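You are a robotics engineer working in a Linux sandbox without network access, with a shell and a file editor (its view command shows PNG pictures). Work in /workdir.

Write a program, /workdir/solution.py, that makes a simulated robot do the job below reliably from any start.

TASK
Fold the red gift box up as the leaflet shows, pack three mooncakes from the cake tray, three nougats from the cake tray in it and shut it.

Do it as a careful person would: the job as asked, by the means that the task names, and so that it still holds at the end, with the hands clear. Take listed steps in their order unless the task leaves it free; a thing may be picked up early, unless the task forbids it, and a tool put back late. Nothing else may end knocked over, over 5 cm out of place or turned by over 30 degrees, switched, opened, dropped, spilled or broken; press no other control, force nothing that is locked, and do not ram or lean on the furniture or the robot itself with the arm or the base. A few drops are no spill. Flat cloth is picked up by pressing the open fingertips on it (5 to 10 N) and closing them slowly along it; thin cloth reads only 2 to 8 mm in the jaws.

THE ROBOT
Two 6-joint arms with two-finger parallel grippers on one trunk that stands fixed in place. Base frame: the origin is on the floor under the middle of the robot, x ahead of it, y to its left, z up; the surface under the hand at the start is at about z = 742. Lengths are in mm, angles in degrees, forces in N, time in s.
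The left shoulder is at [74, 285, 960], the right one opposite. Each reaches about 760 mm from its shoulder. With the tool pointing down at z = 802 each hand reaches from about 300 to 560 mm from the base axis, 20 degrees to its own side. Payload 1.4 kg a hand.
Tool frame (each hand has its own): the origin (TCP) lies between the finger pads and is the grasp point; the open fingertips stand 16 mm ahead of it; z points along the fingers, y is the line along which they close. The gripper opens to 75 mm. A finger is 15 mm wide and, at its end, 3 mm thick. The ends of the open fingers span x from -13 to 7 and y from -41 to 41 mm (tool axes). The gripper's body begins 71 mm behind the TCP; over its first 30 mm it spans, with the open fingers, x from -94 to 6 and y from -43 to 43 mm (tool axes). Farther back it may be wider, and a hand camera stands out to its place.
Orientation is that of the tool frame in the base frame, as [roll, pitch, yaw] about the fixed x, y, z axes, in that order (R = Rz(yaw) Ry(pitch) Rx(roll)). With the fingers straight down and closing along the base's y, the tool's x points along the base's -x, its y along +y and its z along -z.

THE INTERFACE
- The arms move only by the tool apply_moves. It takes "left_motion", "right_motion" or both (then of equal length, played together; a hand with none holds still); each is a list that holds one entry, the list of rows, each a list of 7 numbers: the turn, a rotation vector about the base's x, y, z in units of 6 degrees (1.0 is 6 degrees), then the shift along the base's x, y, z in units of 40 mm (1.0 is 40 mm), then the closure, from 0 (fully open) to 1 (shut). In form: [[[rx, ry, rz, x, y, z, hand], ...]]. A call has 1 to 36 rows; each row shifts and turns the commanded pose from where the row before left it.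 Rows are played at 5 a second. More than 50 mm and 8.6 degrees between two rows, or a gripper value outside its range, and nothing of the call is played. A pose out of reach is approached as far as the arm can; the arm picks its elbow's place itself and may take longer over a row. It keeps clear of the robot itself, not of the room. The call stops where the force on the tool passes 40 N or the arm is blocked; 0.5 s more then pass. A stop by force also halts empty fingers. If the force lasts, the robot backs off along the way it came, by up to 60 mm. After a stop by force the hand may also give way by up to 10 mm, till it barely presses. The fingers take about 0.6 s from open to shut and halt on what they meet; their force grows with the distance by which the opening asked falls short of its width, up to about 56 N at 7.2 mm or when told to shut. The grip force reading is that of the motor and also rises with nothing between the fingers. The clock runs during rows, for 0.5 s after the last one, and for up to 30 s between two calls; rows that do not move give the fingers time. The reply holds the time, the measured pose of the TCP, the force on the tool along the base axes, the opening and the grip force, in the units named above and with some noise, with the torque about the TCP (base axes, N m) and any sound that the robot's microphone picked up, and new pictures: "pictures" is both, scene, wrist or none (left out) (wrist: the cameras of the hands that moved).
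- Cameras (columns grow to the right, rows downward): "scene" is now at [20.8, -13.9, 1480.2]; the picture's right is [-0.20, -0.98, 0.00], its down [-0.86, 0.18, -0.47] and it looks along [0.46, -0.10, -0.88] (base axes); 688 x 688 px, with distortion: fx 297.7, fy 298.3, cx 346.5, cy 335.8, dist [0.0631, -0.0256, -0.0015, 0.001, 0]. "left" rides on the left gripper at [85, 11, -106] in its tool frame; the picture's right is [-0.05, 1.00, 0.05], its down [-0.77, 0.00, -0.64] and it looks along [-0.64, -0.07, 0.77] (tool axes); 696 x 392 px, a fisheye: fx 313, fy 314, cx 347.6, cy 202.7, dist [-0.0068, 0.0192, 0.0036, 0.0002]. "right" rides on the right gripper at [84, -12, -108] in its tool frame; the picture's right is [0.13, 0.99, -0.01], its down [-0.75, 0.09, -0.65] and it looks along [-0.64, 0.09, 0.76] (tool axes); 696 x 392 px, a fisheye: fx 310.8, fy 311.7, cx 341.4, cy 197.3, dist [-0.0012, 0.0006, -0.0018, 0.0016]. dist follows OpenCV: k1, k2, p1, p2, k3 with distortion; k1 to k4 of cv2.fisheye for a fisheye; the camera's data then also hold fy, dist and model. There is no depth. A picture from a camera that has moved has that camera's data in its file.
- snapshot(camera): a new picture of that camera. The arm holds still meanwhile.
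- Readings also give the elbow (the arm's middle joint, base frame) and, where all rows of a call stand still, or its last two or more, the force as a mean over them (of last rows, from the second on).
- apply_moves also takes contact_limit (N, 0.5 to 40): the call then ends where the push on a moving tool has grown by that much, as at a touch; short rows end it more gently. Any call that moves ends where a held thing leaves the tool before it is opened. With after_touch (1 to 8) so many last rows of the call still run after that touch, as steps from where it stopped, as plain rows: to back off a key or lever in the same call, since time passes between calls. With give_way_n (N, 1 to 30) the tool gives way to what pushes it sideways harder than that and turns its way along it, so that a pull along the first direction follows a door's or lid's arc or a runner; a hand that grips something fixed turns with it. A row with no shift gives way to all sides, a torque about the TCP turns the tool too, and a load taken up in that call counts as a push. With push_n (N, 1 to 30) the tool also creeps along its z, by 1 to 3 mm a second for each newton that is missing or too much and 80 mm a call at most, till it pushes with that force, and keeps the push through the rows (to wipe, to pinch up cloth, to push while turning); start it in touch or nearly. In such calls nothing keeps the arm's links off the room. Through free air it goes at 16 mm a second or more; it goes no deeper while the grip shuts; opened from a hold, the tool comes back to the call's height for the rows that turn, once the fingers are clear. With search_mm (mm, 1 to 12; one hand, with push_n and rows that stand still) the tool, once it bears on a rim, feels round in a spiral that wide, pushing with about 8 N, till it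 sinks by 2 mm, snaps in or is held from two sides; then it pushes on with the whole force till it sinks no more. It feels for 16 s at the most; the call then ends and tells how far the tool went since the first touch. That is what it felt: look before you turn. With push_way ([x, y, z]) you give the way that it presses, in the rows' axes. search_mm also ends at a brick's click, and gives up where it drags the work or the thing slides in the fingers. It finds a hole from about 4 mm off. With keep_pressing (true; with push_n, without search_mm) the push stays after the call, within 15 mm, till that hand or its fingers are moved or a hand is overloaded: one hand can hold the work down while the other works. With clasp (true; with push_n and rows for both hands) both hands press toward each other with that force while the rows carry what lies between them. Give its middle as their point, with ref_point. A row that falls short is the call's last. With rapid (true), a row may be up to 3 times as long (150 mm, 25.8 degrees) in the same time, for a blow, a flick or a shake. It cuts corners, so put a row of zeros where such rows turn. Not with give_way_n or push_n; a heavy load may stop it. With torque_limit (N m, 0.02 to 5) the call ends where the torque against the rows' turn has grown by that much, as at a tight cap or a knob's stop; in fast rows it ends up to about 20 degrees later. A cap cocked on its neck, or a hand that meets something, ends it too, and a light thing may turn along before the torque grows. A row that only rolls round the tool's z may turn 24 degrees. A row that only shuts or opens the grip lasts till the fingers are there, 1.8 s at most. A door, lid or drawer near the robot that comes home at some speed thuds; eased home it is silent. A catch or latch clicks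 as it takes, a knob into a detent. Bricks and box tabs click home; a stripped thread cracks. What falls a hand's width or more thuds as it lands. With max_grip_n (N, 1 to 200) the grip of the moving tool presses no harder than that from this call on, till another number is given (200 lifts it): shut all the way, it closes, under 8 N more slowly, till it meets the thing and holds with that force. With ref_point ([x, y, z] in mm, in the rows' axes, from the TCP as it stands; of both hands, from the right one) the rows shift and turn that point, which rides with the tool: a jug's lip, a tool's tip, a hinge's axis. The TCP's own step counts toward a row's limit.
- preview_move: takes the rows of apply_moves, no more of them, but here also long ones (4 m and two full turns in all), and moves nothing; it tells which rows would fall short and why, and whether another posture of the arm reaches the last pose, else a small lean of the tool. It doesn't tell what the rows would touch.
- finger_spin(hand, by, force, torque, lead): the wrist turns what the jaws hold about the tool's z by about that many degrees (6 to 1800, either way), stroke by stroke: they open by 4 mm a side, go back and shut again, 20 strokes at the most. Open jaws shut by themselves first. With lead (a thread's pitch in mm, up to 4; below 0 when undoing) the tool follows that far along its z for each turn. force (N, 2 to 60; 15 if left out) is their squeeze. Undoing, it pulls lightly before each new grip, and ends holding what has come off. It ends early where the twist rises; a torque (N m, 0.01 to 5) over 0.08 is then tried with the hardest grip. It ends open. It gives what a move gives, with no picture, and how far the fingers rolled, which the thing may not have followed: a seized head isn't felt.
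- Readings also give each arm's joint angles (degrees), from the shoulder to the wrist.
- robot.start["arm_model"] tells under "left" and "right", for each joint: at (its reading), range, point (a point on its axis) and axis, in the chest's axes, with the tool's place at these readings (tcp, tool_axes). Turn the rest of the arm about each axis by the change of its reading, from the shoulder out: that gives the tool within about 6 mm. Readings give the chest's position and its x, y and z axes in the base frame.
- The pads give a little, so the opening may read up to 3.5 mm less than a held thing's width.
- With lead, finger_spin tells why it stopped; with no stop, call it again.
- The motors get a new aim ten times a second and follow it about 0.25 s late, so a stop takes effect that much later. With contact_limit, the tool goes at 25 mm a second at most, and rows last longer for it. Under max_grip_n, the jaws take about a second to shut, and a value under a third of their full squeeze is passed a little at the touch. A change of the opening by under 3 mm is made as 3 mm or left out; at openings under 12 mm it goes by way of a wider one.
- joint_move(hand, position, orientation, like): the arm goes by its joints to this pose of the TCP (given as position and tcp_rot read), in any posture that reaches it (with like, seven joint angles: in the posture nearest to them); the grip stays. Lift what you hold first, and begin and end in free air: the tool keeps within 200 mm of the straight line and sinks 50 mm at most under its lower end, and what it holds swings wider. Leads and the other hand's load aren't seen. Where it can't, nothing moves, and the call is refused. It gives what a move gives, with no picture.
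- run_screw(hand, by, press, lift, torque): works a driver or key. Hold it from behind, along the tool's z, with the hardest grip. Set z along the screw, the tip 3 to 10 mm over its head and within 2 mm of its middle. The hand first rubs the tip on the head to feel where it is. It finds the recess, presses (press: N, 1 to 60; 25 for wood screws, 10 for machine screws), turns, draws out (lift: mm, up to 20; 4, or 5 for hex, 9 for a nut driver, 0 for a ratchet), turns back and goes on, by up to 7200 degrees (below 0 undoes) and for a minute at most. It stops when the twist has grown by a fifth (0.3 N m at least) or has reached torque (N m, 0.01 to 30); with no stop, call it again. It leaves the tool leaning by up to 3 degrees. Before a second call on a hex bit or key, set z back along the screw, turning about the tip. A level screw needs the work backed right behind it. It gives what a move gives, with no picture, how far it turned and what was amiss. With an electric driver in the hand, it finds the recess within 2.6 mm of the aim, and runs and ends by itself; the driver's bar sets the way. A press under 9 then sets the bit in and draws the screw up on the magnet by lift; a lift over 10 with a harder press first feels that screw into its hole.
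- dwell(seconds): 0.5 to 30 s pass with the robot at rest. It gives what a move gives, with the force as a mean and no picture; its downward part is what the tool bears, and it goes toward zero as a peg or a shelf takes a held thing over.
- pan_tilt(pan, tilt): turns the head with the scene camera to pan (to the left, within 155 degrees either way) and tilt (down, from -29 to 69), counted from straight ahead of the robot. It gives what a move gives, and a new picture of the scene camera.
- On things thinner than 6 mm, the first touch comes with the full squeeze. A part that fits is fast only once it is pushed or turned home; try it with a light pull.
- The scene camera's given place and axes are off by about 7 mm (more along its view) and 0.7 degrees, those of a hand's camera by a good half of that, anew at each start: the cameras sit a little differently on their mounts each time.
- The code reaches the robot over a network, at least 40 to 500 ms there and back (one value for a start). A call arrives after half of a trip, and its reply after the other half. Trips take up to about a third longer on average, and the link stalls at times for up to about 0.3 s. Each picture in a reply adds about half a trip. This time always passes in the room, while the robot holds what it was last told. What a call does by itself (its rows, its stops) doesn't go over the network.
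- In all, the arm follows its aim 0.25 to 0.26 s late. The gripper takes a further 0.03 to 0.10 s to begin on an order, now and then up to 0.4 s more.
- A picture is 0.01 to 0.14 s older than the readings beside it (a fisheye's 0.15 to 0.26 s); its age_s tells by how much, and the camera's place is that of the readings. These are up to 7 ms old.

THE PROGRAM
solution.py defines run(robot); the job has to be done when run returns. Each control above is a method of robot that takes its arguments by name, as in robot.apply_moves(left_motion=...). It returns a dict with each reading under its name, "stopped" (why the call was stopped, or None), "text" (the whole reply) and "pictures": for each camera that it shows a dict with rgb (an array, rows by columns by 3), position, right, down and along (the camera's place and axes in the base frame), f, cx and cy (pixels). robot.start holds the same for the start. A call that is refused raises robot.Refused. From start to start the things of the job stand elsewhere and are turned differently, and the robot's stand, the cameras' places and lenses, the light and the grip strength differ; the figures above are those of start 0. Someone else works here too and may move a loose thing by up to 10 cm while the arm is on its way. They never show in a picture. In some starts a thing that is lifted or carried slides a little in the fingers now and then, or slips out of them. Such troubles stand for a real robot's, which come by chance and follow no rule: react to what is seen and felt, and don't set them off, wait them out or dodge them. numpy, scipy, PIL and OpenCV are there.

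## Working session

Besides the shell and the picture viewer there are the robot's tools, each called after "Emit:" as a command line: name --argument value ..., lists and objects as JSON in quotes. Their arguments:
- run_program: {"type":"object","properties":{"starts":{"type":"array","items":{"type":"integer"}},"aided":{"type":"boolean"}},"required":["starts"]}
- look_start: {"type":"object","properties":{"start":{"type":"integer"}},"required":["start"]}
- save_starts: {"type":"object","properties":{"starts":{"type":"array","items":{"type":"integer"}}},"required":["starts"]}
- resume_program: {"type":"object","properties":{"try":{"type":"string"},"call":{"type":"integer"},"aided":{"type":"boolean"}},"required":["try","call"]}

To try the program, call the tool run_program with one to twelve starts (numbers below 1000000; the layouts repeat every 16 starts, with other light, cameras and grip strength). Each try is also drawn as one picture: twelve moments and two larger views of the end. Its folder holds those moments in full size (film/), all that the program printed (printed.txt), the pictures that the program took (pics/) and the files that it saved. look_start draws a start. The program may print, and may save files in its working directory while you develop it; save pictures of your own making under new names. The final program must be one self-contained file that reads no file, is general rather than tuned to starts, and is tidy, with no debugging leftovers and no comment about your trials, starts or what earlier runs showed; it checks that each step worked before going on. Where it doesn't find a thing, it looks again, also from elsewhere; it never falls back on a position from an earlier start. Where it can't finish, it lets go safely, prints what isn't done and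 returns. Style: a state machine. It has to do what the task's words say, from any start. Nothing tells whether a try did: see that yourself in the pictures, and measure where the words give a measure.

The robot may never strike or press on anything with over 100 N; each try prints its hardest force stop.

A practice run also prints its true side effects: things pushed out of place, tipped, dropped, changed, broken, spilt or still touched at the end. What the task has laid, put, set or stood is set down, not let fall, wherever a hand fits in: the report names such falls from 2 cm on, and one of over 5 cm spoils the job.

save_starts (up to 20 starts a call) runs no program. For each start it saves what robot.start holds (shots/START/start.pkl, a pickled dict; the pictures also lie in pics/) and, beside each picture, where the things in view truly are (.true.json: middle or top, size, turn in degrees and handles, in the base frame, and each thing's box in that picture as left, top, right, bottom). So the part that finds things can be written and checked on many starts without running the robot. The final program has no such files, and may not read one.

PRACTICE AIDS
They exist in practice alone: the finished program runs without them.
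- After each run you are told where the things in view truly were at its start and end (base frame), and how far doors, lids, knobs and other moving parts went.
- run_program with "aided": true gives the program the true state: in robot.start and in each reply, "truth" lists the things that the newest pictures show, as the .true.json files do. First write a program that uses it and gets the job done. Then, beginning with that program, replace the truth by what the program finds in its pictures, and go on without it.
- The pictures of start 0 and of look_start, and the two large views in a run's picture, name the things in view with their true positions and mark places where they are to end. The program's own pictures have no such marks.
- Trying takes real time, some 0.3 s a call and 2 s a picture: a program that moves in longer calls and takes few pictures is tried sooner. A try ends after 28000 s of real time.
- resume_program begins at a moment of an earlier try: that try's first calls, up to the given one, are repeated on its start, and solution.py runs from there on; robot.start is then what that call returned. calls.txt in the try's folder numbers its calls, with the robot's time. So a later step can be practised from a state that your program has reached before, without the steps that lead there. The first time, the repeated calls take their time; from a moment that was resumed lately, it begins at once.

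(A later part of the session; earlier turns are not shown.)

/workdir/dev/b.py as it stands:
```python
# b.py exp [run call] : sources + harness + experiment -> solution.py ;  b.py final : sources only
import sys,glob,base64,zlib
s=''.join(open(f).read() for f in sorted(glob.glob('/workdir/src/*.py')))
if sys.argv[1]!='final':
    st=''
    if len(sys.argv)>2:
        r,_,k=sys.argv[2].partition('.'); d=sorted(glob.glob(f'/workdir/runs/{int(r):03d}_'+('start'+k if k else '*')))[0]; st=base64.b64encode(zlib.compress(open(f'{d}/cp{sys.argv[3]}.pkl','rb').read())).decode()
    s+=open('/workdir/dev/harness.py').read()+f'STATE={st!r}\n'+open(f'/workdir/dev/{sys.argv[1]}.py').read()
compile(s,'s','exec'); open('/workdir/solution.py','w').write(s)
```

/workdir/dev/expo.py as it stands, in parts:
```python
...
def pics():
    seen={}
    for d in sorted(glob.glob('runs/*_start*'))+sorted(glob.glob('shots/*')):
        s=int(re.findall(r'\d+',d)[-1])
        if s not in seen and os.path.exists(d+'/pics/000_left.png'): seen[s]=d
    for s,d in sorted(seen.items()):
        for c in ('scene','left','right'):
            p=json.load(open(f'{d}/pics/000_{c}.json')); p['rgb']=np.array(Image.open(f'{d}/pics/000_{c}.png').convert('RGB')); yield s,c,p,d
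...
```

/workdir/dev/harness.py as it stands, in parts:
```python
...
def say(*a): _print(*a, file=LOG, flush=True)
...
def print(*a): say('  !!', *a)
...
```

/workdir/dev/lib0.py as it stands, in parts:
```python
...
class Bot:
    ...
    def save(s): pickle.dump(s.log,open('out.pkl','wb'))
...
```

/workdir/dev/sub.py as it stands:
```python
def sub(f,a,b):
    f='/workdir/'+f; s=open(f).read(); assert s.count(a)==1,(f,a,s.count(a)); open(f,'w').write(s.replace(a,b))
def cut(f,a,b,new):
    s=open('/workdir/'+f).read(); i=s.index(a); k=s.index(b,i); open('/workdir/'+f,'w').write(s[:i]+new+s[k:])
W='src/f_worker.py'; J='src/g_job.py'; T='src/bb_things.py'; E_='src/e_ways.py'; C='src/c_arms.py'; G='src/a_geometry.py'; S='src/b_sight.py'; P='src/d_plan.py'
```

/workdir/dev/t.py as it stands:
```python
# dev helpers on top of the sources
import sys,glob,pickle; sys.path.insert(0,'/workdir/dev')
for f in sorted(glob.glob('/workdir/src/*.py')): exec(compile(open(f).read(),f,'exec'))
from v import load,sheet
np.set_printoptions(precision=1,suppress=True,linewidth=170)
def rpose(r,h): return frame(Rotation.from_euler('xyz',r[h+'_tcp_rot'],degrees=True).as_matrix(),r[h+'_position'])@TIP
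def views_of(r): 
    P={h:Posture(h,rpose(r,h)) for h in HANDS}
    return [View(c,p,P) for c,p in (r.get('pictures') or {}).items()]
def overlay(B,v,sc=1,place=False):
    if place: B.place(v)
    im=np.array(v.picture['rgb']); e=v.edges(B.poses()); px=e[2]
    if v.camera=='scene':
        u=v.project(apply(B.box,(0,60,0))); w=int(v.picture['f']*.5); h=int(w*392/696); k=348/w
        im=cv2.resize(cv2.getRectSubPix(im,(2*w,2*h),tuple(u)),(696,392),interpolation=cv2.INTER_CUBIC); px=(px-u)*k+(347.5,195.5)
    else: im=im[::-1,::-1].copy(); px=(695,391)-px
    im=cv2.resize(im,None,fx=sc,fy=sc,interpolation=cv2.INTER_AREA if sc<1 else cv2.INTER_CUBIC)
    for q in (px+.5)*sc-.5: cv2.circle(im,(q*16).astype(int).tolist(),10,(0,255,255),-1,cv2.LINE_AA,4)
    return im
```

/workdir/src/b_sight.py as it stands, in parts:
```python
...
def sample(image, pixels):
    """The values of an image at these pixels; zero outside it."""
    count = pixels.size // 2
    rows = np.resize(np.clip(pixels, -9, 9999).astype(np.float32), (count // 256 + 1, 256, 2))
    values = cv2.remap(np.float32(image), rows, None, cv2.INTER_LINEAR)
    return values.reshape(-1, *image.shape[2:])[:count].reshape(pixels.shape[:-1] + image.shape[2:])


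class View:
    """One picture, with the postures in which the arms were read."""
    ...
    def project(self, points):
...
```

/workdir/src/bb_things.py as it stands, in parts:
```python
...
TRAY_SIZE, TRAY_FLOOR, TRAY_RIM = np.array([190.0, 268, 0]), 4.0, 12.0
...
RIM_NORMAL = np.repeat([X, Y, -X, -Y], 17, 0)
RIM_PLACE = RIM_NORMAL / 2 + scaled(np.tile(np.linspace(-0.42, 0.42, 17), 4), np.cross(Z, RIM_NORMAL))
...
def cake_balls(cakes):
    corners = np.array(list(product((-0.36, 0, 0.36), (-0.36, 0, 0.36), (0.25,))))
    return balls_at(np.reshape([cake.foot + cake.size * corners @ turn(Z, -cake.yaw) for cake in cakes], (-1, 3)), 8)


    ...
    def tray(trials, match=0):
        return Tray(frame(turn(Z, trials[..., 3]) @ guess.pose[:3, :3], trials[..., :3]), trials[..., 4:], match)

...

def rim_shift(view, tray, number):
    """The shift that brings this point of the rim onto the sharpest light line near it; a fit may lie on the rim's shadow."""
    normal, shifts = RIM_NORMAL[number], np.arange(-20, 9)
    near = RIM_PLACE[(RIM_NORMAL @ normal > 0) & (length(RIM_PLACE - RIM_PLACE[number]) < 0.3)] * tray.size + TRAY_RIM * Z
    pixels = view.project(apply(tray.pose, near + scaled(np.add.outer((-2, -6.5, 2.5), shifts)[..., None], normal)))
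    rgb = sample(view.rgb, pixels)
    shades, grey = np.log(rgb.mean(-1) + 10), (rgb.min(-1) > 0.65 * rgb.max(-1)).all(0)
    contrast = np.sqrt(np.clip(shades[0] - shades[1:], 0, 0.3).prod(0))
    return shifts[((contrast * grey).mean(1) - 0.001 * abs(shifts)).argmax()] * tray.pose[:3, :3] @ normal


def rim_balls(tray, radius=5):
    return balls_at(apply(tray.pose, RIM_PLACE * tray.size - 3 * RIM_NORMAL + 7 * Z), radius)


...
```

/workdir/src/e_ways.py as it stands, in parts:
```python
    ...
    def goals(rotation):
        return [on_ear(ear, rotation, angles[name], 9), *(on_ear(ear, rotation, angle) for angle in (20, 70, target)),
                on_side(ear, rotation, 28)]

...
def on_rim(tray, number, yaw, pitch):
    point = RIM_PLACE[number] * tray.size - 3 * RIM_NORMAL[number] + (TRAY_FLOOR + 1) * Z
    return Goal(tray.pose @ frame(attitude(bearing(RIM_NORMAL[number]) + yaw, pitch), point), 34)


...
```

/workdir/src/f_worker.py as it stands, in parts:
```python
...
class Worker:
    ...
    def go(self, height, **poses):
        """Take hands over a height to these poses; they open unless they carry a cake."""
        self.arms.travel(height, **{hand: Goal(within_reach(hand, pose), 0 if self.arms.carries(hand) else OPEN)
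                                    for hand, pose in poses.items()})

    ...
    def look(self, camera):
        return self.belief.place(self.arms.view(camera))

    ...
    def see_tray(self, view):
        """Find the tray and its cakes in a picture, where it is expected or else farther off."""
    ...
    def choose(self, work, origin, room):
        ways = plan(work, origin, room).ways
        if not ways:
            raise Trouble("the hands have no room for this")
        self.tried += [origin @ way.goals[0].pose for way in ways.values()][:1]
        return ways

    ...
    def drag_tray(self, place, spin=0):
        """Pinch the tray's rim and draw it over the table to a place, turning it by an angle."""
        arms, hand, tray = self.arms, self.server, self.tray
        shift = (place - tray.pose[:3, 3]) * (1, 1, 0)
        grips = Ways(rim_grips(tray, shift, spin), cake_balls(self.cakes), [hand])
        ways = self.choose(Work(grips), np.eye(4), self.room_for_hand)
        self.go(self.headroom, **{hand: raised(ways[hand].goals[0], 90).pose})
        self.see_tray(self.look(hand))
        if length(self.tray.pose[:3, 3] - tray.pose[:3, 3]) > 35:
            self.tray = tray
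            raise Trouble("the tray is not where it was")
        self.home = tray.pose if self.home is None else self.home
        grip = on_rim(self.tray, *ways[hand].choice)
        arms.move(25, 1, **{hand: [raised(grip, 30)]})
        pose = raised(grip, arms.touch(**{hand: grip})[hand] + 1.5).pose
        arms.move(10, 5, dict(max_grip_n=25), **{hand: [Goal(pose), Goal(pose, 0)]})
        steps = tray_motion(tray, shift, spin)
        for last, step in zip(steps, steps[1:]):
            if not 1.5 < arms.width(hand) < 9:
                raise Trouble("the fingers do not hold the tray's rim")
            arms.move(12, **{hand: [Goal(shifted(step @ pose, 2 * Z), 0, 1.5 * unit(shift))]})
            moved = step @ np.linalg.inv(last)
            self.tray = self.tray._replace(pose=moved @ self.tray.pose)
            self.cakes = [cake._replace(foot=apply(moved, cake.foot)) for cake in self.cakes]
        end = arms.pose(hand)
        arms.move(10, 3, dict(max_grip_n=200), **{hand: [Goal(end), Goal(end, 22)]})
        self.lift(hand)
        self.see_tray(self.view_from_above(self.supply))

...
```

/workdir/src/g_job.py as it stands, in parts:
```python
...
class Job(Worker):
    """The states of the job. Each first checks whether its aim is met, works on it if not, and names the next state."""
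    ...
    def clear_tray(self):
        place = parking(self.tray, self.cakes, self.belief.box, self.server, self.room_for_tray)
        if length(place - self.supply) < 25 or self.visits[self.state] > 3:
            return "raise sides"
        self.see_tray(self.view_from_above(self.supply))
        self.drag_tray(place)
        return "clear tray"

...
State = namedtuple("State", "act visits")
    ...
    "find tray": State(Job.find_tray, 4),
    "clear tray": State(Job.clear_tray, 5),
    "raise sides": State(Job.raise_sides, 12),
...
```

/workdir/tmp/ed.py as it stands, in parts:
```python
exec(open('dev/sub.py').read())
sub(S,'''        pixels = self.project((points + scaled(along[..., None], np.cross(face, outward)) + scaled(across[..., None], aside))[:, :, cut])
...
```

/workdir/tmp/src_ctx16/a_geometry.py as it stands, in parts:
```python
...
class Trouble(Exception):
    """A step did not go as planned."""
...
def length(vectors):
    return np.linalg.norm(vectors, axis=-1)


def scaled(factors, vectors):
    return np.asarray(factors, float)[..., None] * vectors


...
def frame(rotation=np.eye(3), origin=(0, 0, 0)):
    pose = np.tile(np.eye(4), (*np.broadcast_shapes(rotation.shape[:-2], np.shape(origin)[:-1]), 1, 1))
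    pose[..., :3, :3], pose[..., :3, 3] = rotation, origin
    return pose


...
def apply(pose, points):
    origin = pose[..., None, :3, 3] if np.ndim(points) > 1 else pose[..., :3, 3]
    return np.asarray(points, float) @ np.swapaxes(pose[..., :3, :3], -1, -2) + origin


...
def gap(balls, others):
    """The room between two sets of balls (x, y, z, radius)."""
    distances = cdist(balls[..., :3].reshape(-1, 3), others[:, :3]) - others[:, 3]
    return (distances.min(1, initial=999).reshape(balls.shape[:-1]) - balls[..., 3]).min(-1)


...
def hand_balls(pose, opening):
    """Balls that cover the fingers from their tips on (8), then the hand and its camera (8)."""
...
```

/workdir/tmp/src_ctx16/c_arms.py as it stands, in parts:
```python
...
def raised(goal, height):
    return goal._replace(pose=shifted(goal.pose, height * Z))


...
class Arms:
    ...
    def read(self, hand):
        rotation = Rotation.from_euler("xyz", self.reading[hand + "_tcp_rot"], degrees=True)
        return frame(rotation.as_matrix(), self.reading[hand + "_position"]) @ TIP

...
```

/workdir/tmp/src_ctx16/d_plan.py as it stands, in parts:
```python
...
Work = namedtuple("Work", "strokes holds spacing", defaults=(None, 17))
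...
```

View /workdir/tmp/a.png

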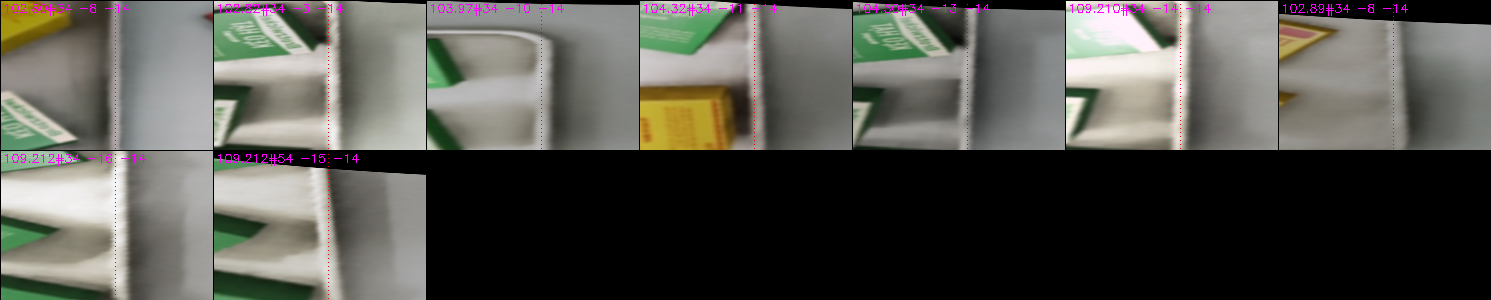

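```bash
cd /workdir; grep -n "def gap" -A8 src/a_geometry.py; grep -n "def hand_balls" -A14 src/a_geometry.py; cat src/d_plan.py; python - <<'E'
exec(open('dev/sub.py').read())
cut(T,'def rim_shift','def rim_balls','''def fit_side(view, tray, number):
    """The tray with the side of this rim point moved onto the sharpest light line there, for it may lie on the shadow."""
    normal, shifts = RIM_NORMAL[number], np.arange(-20, 9)
    near = RIM_PLACE[(RIM_NORMAL @ normal > 0) & (length(RIM_PLACE - RIM_PLACE[number]) < 0.3)] * tray.size + TRAY_RIM * Z
    across = scaled(np.add.outer((-2, -6.5, 2.5), shifts)[..., None], normal)
    rgb = sample(view.rgb, view.project(apply(tray.pose, near + across)))
    shades, grey = np.log(rgb.mean(-1) + 10), (rgb.min(-1) > 0.65 * rgb.max(-1)).all(0)
    contrast = np.sqrt(np.clip(shades[0] - shades[1:], 0, 0.3).prod(0))
    shift = shifts[((contrast * grey).mean(1) - 0.001 * abs(shifts)).argmax()]
    return tray._replace(pose=tray.pose @ frame(origin=shift * normal / 2), size=tray.size + shift * abs(normal))


''')
sub(W,'''        ways = self.choose(Work(grips), np.eye(4), self.room_for_hand)
        self.go(self.headroom, **{hand: raised(ways[hand].goals[0], 90).pose})
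        self.see_tray(self.look(hand))
''','''        way = self.choose(Work(grips), np.eye(4), self.room_for_hand)[hand]
        self.go(self.headroom, **{hand: raised(way.goals[0], 90).pose})
        view = self.look(hand)
        self.see_tray(view)
''')
sub(W,'''        self.home = tray.pose if self.home is None else self.home
        grip = on_rim(self.tray, *ways[hand].choice)
''','''        self.tray = fit_side(view, self.tray, way.choice[0])
        grip = on_rim(self.tray, *way.choice)
        if gap(hand_balls(grip.pose, grip.opening), cake_balls(self.cakes)) < -2:
            raise Trouble("a cake lies where the fingers would take the rim")
        self.home = tray.pose if self.home is None else self.home
''')
sub(J,'''< 25 or self.visits[self.state] > 3:
            return "raise sides"''','''< 25 + 10 * max(self.visits[self.state] - 3, 0) or self.visits[self.state] > 7:
            return "raise sides"''')
sub(J,'State(Job.clear_tray, 5)','State(Job.clear_tray, 8)')
E
```

```text
98:def gap(balls, others):
99-    """The room between two sets of balls (x, y, z, radius)."""
100-    distances = cdist(balls[..., :3].reshape(-1, 3), others[:, :3]) - others[:, 3]
101-    return (distances.min(1, initial=999).reshape(balls.shape[:-1]) - balls[..., 3]).min(-1)
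102-
103-
104-def climb(score, start, spread, count=400, rounds=9):
105-    """The numbers near `start` that score best, and their score: the best of each round seed the next."""
106-    random, spread = np.random.default_rng(0), np.asarray(spread, float)
140:def hand_balls(pose, opening):
141-    """Balls that cover the fingers from their tips on (8), then the hand and its camera (8)."""
142-    jaw = np.array([(0, 2, -8), (-10, 2, -28), (-22, 6, -56), (-66, 8, -74), (-12, 0, -95), (-76, 0, -95)])
143-    jaw = jaw + scaled(np.maximum(np.asarray(opening)[..., None] / 2, [0, 0, 0, 0, 40, 40]), Y)
144-    jaws = apply(pose, np.repeat(jaw, 2, -2) * np.tile([(1, 1, 1), (1, -1, 1)], (6, 1)))
145-    body = apply(pose, [(-46, 0, -120), (-46, 0, -150), (25, 0, -135), (85, 0, -128)])
146-    return balls_at(np.concatenate([jaws, body], -2), [*np.repeat([8, 14, 22, 22, 24, 24], 2), 33, 33, 16, 26])
147-
148-
149-class Posture:
150-    """The joints of an arm that put its fingertips at a pose."""
151-
152-    def __init__(self, hand, pose):
153-        side, foot, back, fingers = HANDS[hand], FOOT[hand], pose[..., :3, 0], pose[..., :3, 2]
154-        wrist = apply(pose, (-46, 0, -182.5))

# ---------------------------------------------------------------- choosing how to work

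Way = namedtuple("Way", "cost choice goals")
Work = namedtuple("Work", "strokes holds spacing", defaults=(None, 17))
Plan = namedtuple("Plan", "cost ways")
Room = namedtuple("Room", "table obstacles tried")


def shortage(room, least, ample):
    """The cost of having less than ample room."""
    return np.where(room < least, np.inf, np.maximum(ample - room, 0))


class Ways:
    """Ways for a hand to do something, each with equally many goals; at the first it keeps clear of obstacles."""

    def __init__(self, ways, obstacles=NOTHING, hands=tuple(HANDS)):
        self.ways, self.hands = list(ways), hands
        self.poses, self.openings, self.forces = (np.array([[goal[part] for goal in way.goals] for way in self.ways])
                                                  for part in range(3))
        room = gap(hand_balls(self.poses[:, 0], self.openings[:, 0]), obstacles)
        self.costs = [way.cost for way in self.ways] + shortage(room, 2, 15)

    def rate(self, hand, origin, room, bound):
        """The cost, the number and the swept balls of each way that costs an arm less than a bound, cheapest first."""
        numbers = np.flatnonzero(self.costs < bound)
        numbers = numbers[Posture(hand, origin @ self.poses[numbers]).margin.min(1) > 5]
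        if not len(numbers):
            return []
        posture, openings, forces = Posture(hand, origin @ self.poses[numbers]), self.openings[numbers], self.forces[numbers]
        led = Posture(hand, posture.led(forces @ origin[:3, :3].T))  # the robot also judges the pose that is asked of it
        balls = np.concatenate([posture.balls(openings), led.balls(openings)[:, :, 8:]], 2)
        near = room.obstacles[length(room.obstacles[:, :2] - balls[:, :, 0, :2].mean((0, 1))) < 330]
        inside = inset(room.table, balls[:, :, :2, :3]).min(2)
        footing = np.where((abs(inside + 35) < 15) & (openings > 0), 25, shortage(inside, 28, 45))  # not on the table's rim
        likeness = sum(np.exp(-np.linalg.norm((posture.pose[:, 0] - pose) * (2, 2, 2, 0.02), axis=(1, 2))) for pose in room.tried)
        costs = (self.costs[numbers] + 25 * likeness + 1.5 * shortage(np.minimum(posture.margin, led.margin).min(1), 5, 18)
                 + 0.02 * (length(forces) * shortage(posture.angles[..., 2], 0, 60)).max(1)  # a stretched arm misreads forces
                 + np.where(self.poses[numbers, :, 2, 3] < 6, footing, 0).max(1)
                 + shortage(np.minimum(deck_gap(balls) - 16, gap(balls[:, :, :20], near)).min(1), 2, 15))
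        return [(costs[index], numbers[index], balls[index, :, 8:].reshape(-1, 4))
                for index in np.argsort(costs) if costs[index] < bound]


def plan(work, origin, room, bound=999):
    """The cheapest stroke of one hand and, where the work needs it, the way for the other hand to hold against it."""
    best = Plan(bound, {})
    for hand in work.strokes.hands:
        strokes = work.strokes.rate(hand, origin, room, best.cost)[:20]
        if strokes and not work.holds:
            best = Plan(strokes[0][0], {hand: work.strokes.ways[strokes[0][1]]})
        holds = strokes and work.holds and work.holds.rate(other(hand), origin, room, best.cost - strokes[0][0])
        if not holds:
            continue
        costs, numbers, balls = map(np.array, zip(*holds))
        for cost, number, swept in strokes:
            push = work.strokes.ways[number].goals[1]
            swept = np.r_[swept, swept[:23] + (0, 0, 65, 0), swept[10:23] - (0, 0, 40, 0)]  # while one hand or both hover
            twist = abs(np.cross(push.pose[:3, 3] - work.holds.poses[numbers, 0, :3, 3], push.force)[:, 2])
            totals = cost + costs + 0.08 * shortage(-twist, -600, 0)
            rough = totals + shortage(gap(balls[:, 7:10], swept) - work.spacing, 0, 25)  # by the camera and the wrist alone
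            batch = np.argsort(rough)[:min((rough < best.cost).sum(), 80)]
            sums = totals[batch] + shortage(gap(balls[batch], swept) - work.spacing, 0, 25)
            if sums.min(initial=np.inf) < best.cost:
                hold = work.holds.ways[numbers[batch[sums.argmin()]]]
                best = Plan(sums.min(), {hand: work.strokes.ways[number], other(hand): hold})
    return best
```

```bash
cd /workdir; python - <<'E'
exec(open('dev/sub.py').read())
sub(W,'cake_balls(self.cakes)) < -2:','cake_balls(self.cakes)) < -5:')
E
cat > dev/expo2.py <<'E'
__name__='x'
exec(open('dev/expo.py').read())
R=[]
for s,c,p,d in pics():
    v=View(c,p,{}); r=np.float32(p['rgb']); red=(r[...,0]-r[...,1])
    g1=np.hypot(*np.gradient(cv2.GaussianBlur(r[...,1],(0,0),.5))); g2=np.hypot(*np.gradient(cv2.GaussianBlur(r[...,1],(0,0),3)))
    R.append((np.percentile(g1,99.7)/np.percentile(g2,99.5),s,c,d,v.rgb))
R.sort(key=lambda r:r[0]); print([(round(float(r[0]),2),r[1],r[2][0]) for r in R[:8]+R[190:192]+R[-3:]])
pick=R[:3]+[r for r in R if (r[1],r[2]) in ((110,'right'),(223,'left'),(48,'scene'))]
ims=[]
for r in pick:
    im=cv2.resize(r[4][:392] if r[2]!='scene' else r[4][100:492],(696,392)).clip(0,255).astype(np.uint8); cv2.putText(im,'%d%s'%r[1:3],(3,15),0,.5,(255,0,255)); ims.append(im)
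Image.fromarray(np.concatenate([np.concatenate(ims[i:i+2],1) for i in range(0,6,2)])).save('tmp/a.png')
E
python dev/expo2.py
```

```text
[(2.36, 120, 'r'), (2.39, 113, 'l'), (2.4, 109, 'l'), (2.44, 31, 'r'), (2.46, 59, 'l'), (2.48, 213, 'r'), (2.51, 65, 'r'), (2.51, 61, 'r'), (3.33, 21, 's'), (3.33, 93, 'r'), (4.28, 63, 's'), (4.37, 208, 's'), (4.42, 55, 's')]
```

View /workdir/tmp/a.png

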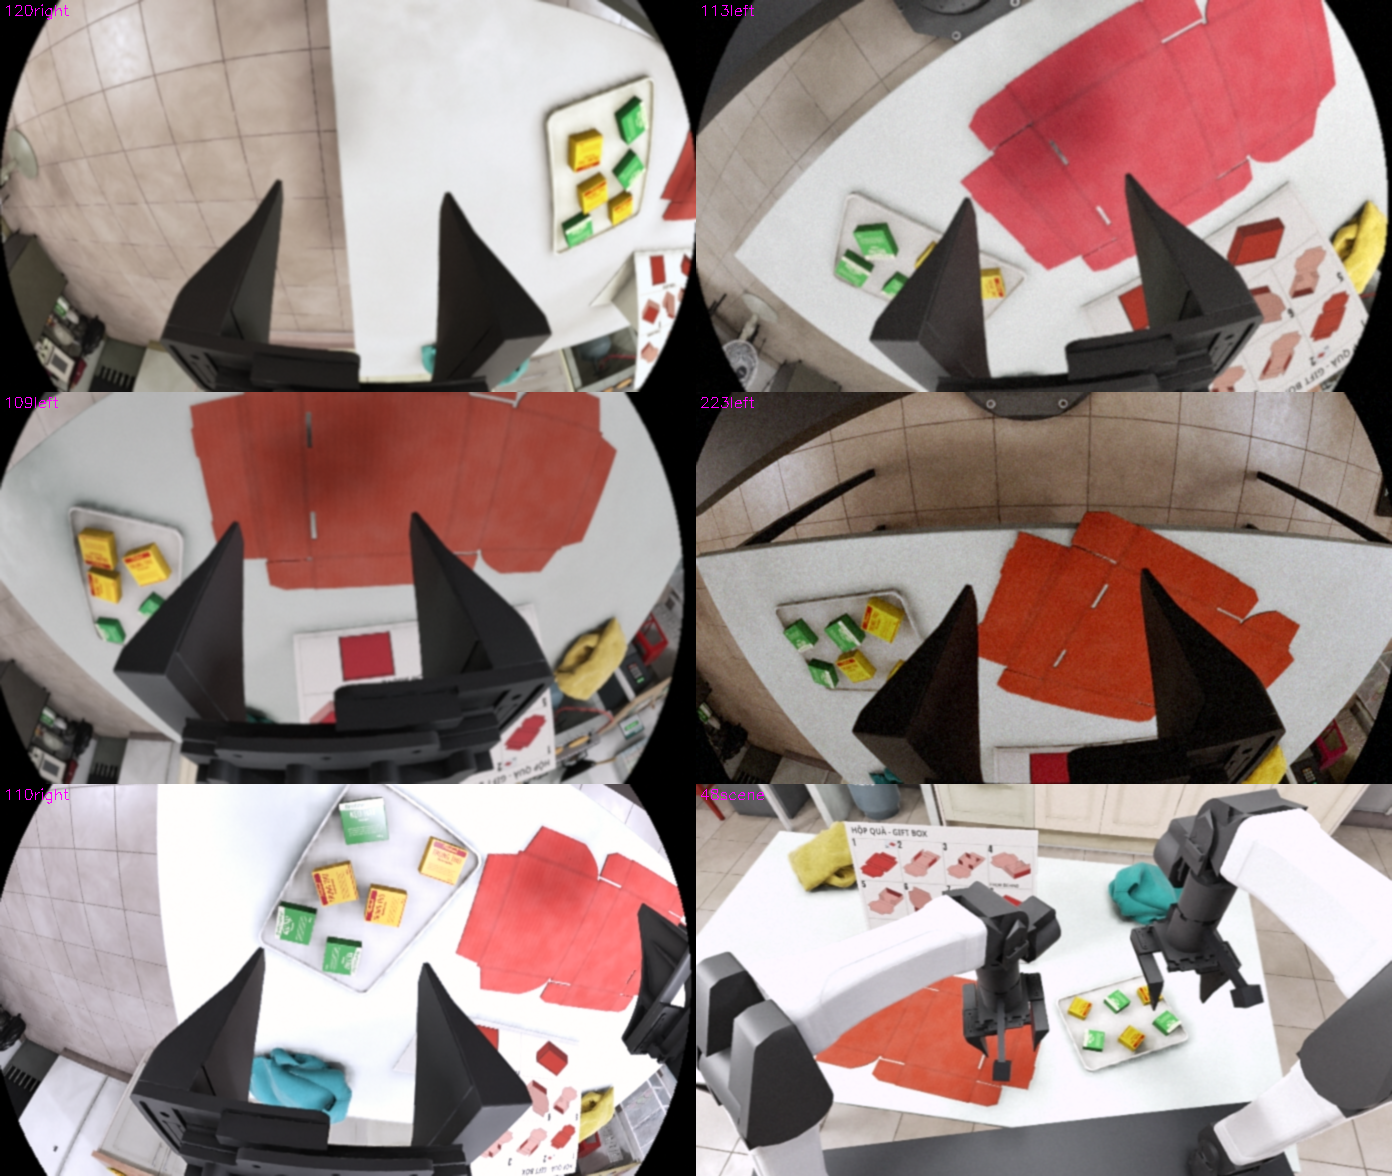

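```bash
cd /workdir; cat > dev/dark.py <<'E'
_View = View.__init__
def _dark(self, camera, picture, postures):
    if camera == DARK:
        rgb = np.asarray(picture['rgb']) / 255.
        rgb = rgb ** 1.35 * (135, 116, 102) + np.random.default_rng(0).normal(0, 2.2, rgb.shape)
        picture = dict(picture, rgb=rgb.clip(0, 255).astype(np.uint8))
    _View(self, camera, picture, postures)
View.__init__ = _dark
_main = main
def main(j):
    global DARK
    DARK = ('right', 'scene', 'right', None)[int(np.asarray(SPY.start['pictures']['scene']['rgb']).sum()) % 4]
    say('DARK', DARK); _main(j)
E
export OMP_NUM_THREADS=1 OPENBLAS_NUM_THREADS=1; python dev/b.py full && (python dev/fake.py 17 | tail -3 & python dev/fake.py 24 | tail -3; wait); python dev/b.py dark; python dev/ver.py 108 2>&1 | tail -1
```

```text
17 cpu 91 |fb|ft|ct|rs slide (360,30,19)|rs slide (420,0,19)|te|te|te|te|rf slide (380,-60,19)|rf slide (380,-60,-15)|cl slide (420,60,15)|cl|cl slide (400,30,-15)|rb|fc......|sl|cb|cb|rt|rt|cl END done|e
24 cpu 129 |fb|ft|ct slide (380,60,5)|rs|rs|te|te|te|te|rf|rf slide (400,-60,5) ARMS ['bend', 'stroke'] (5) ARMS ['bend', 'lift'] (5)|cl|cl|cl slide (380,90,5)|rb slide (400,-30,5)|fc......|sl|cb|cb|rt|rt|cl END done|e
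IndexError: list index out of range
```

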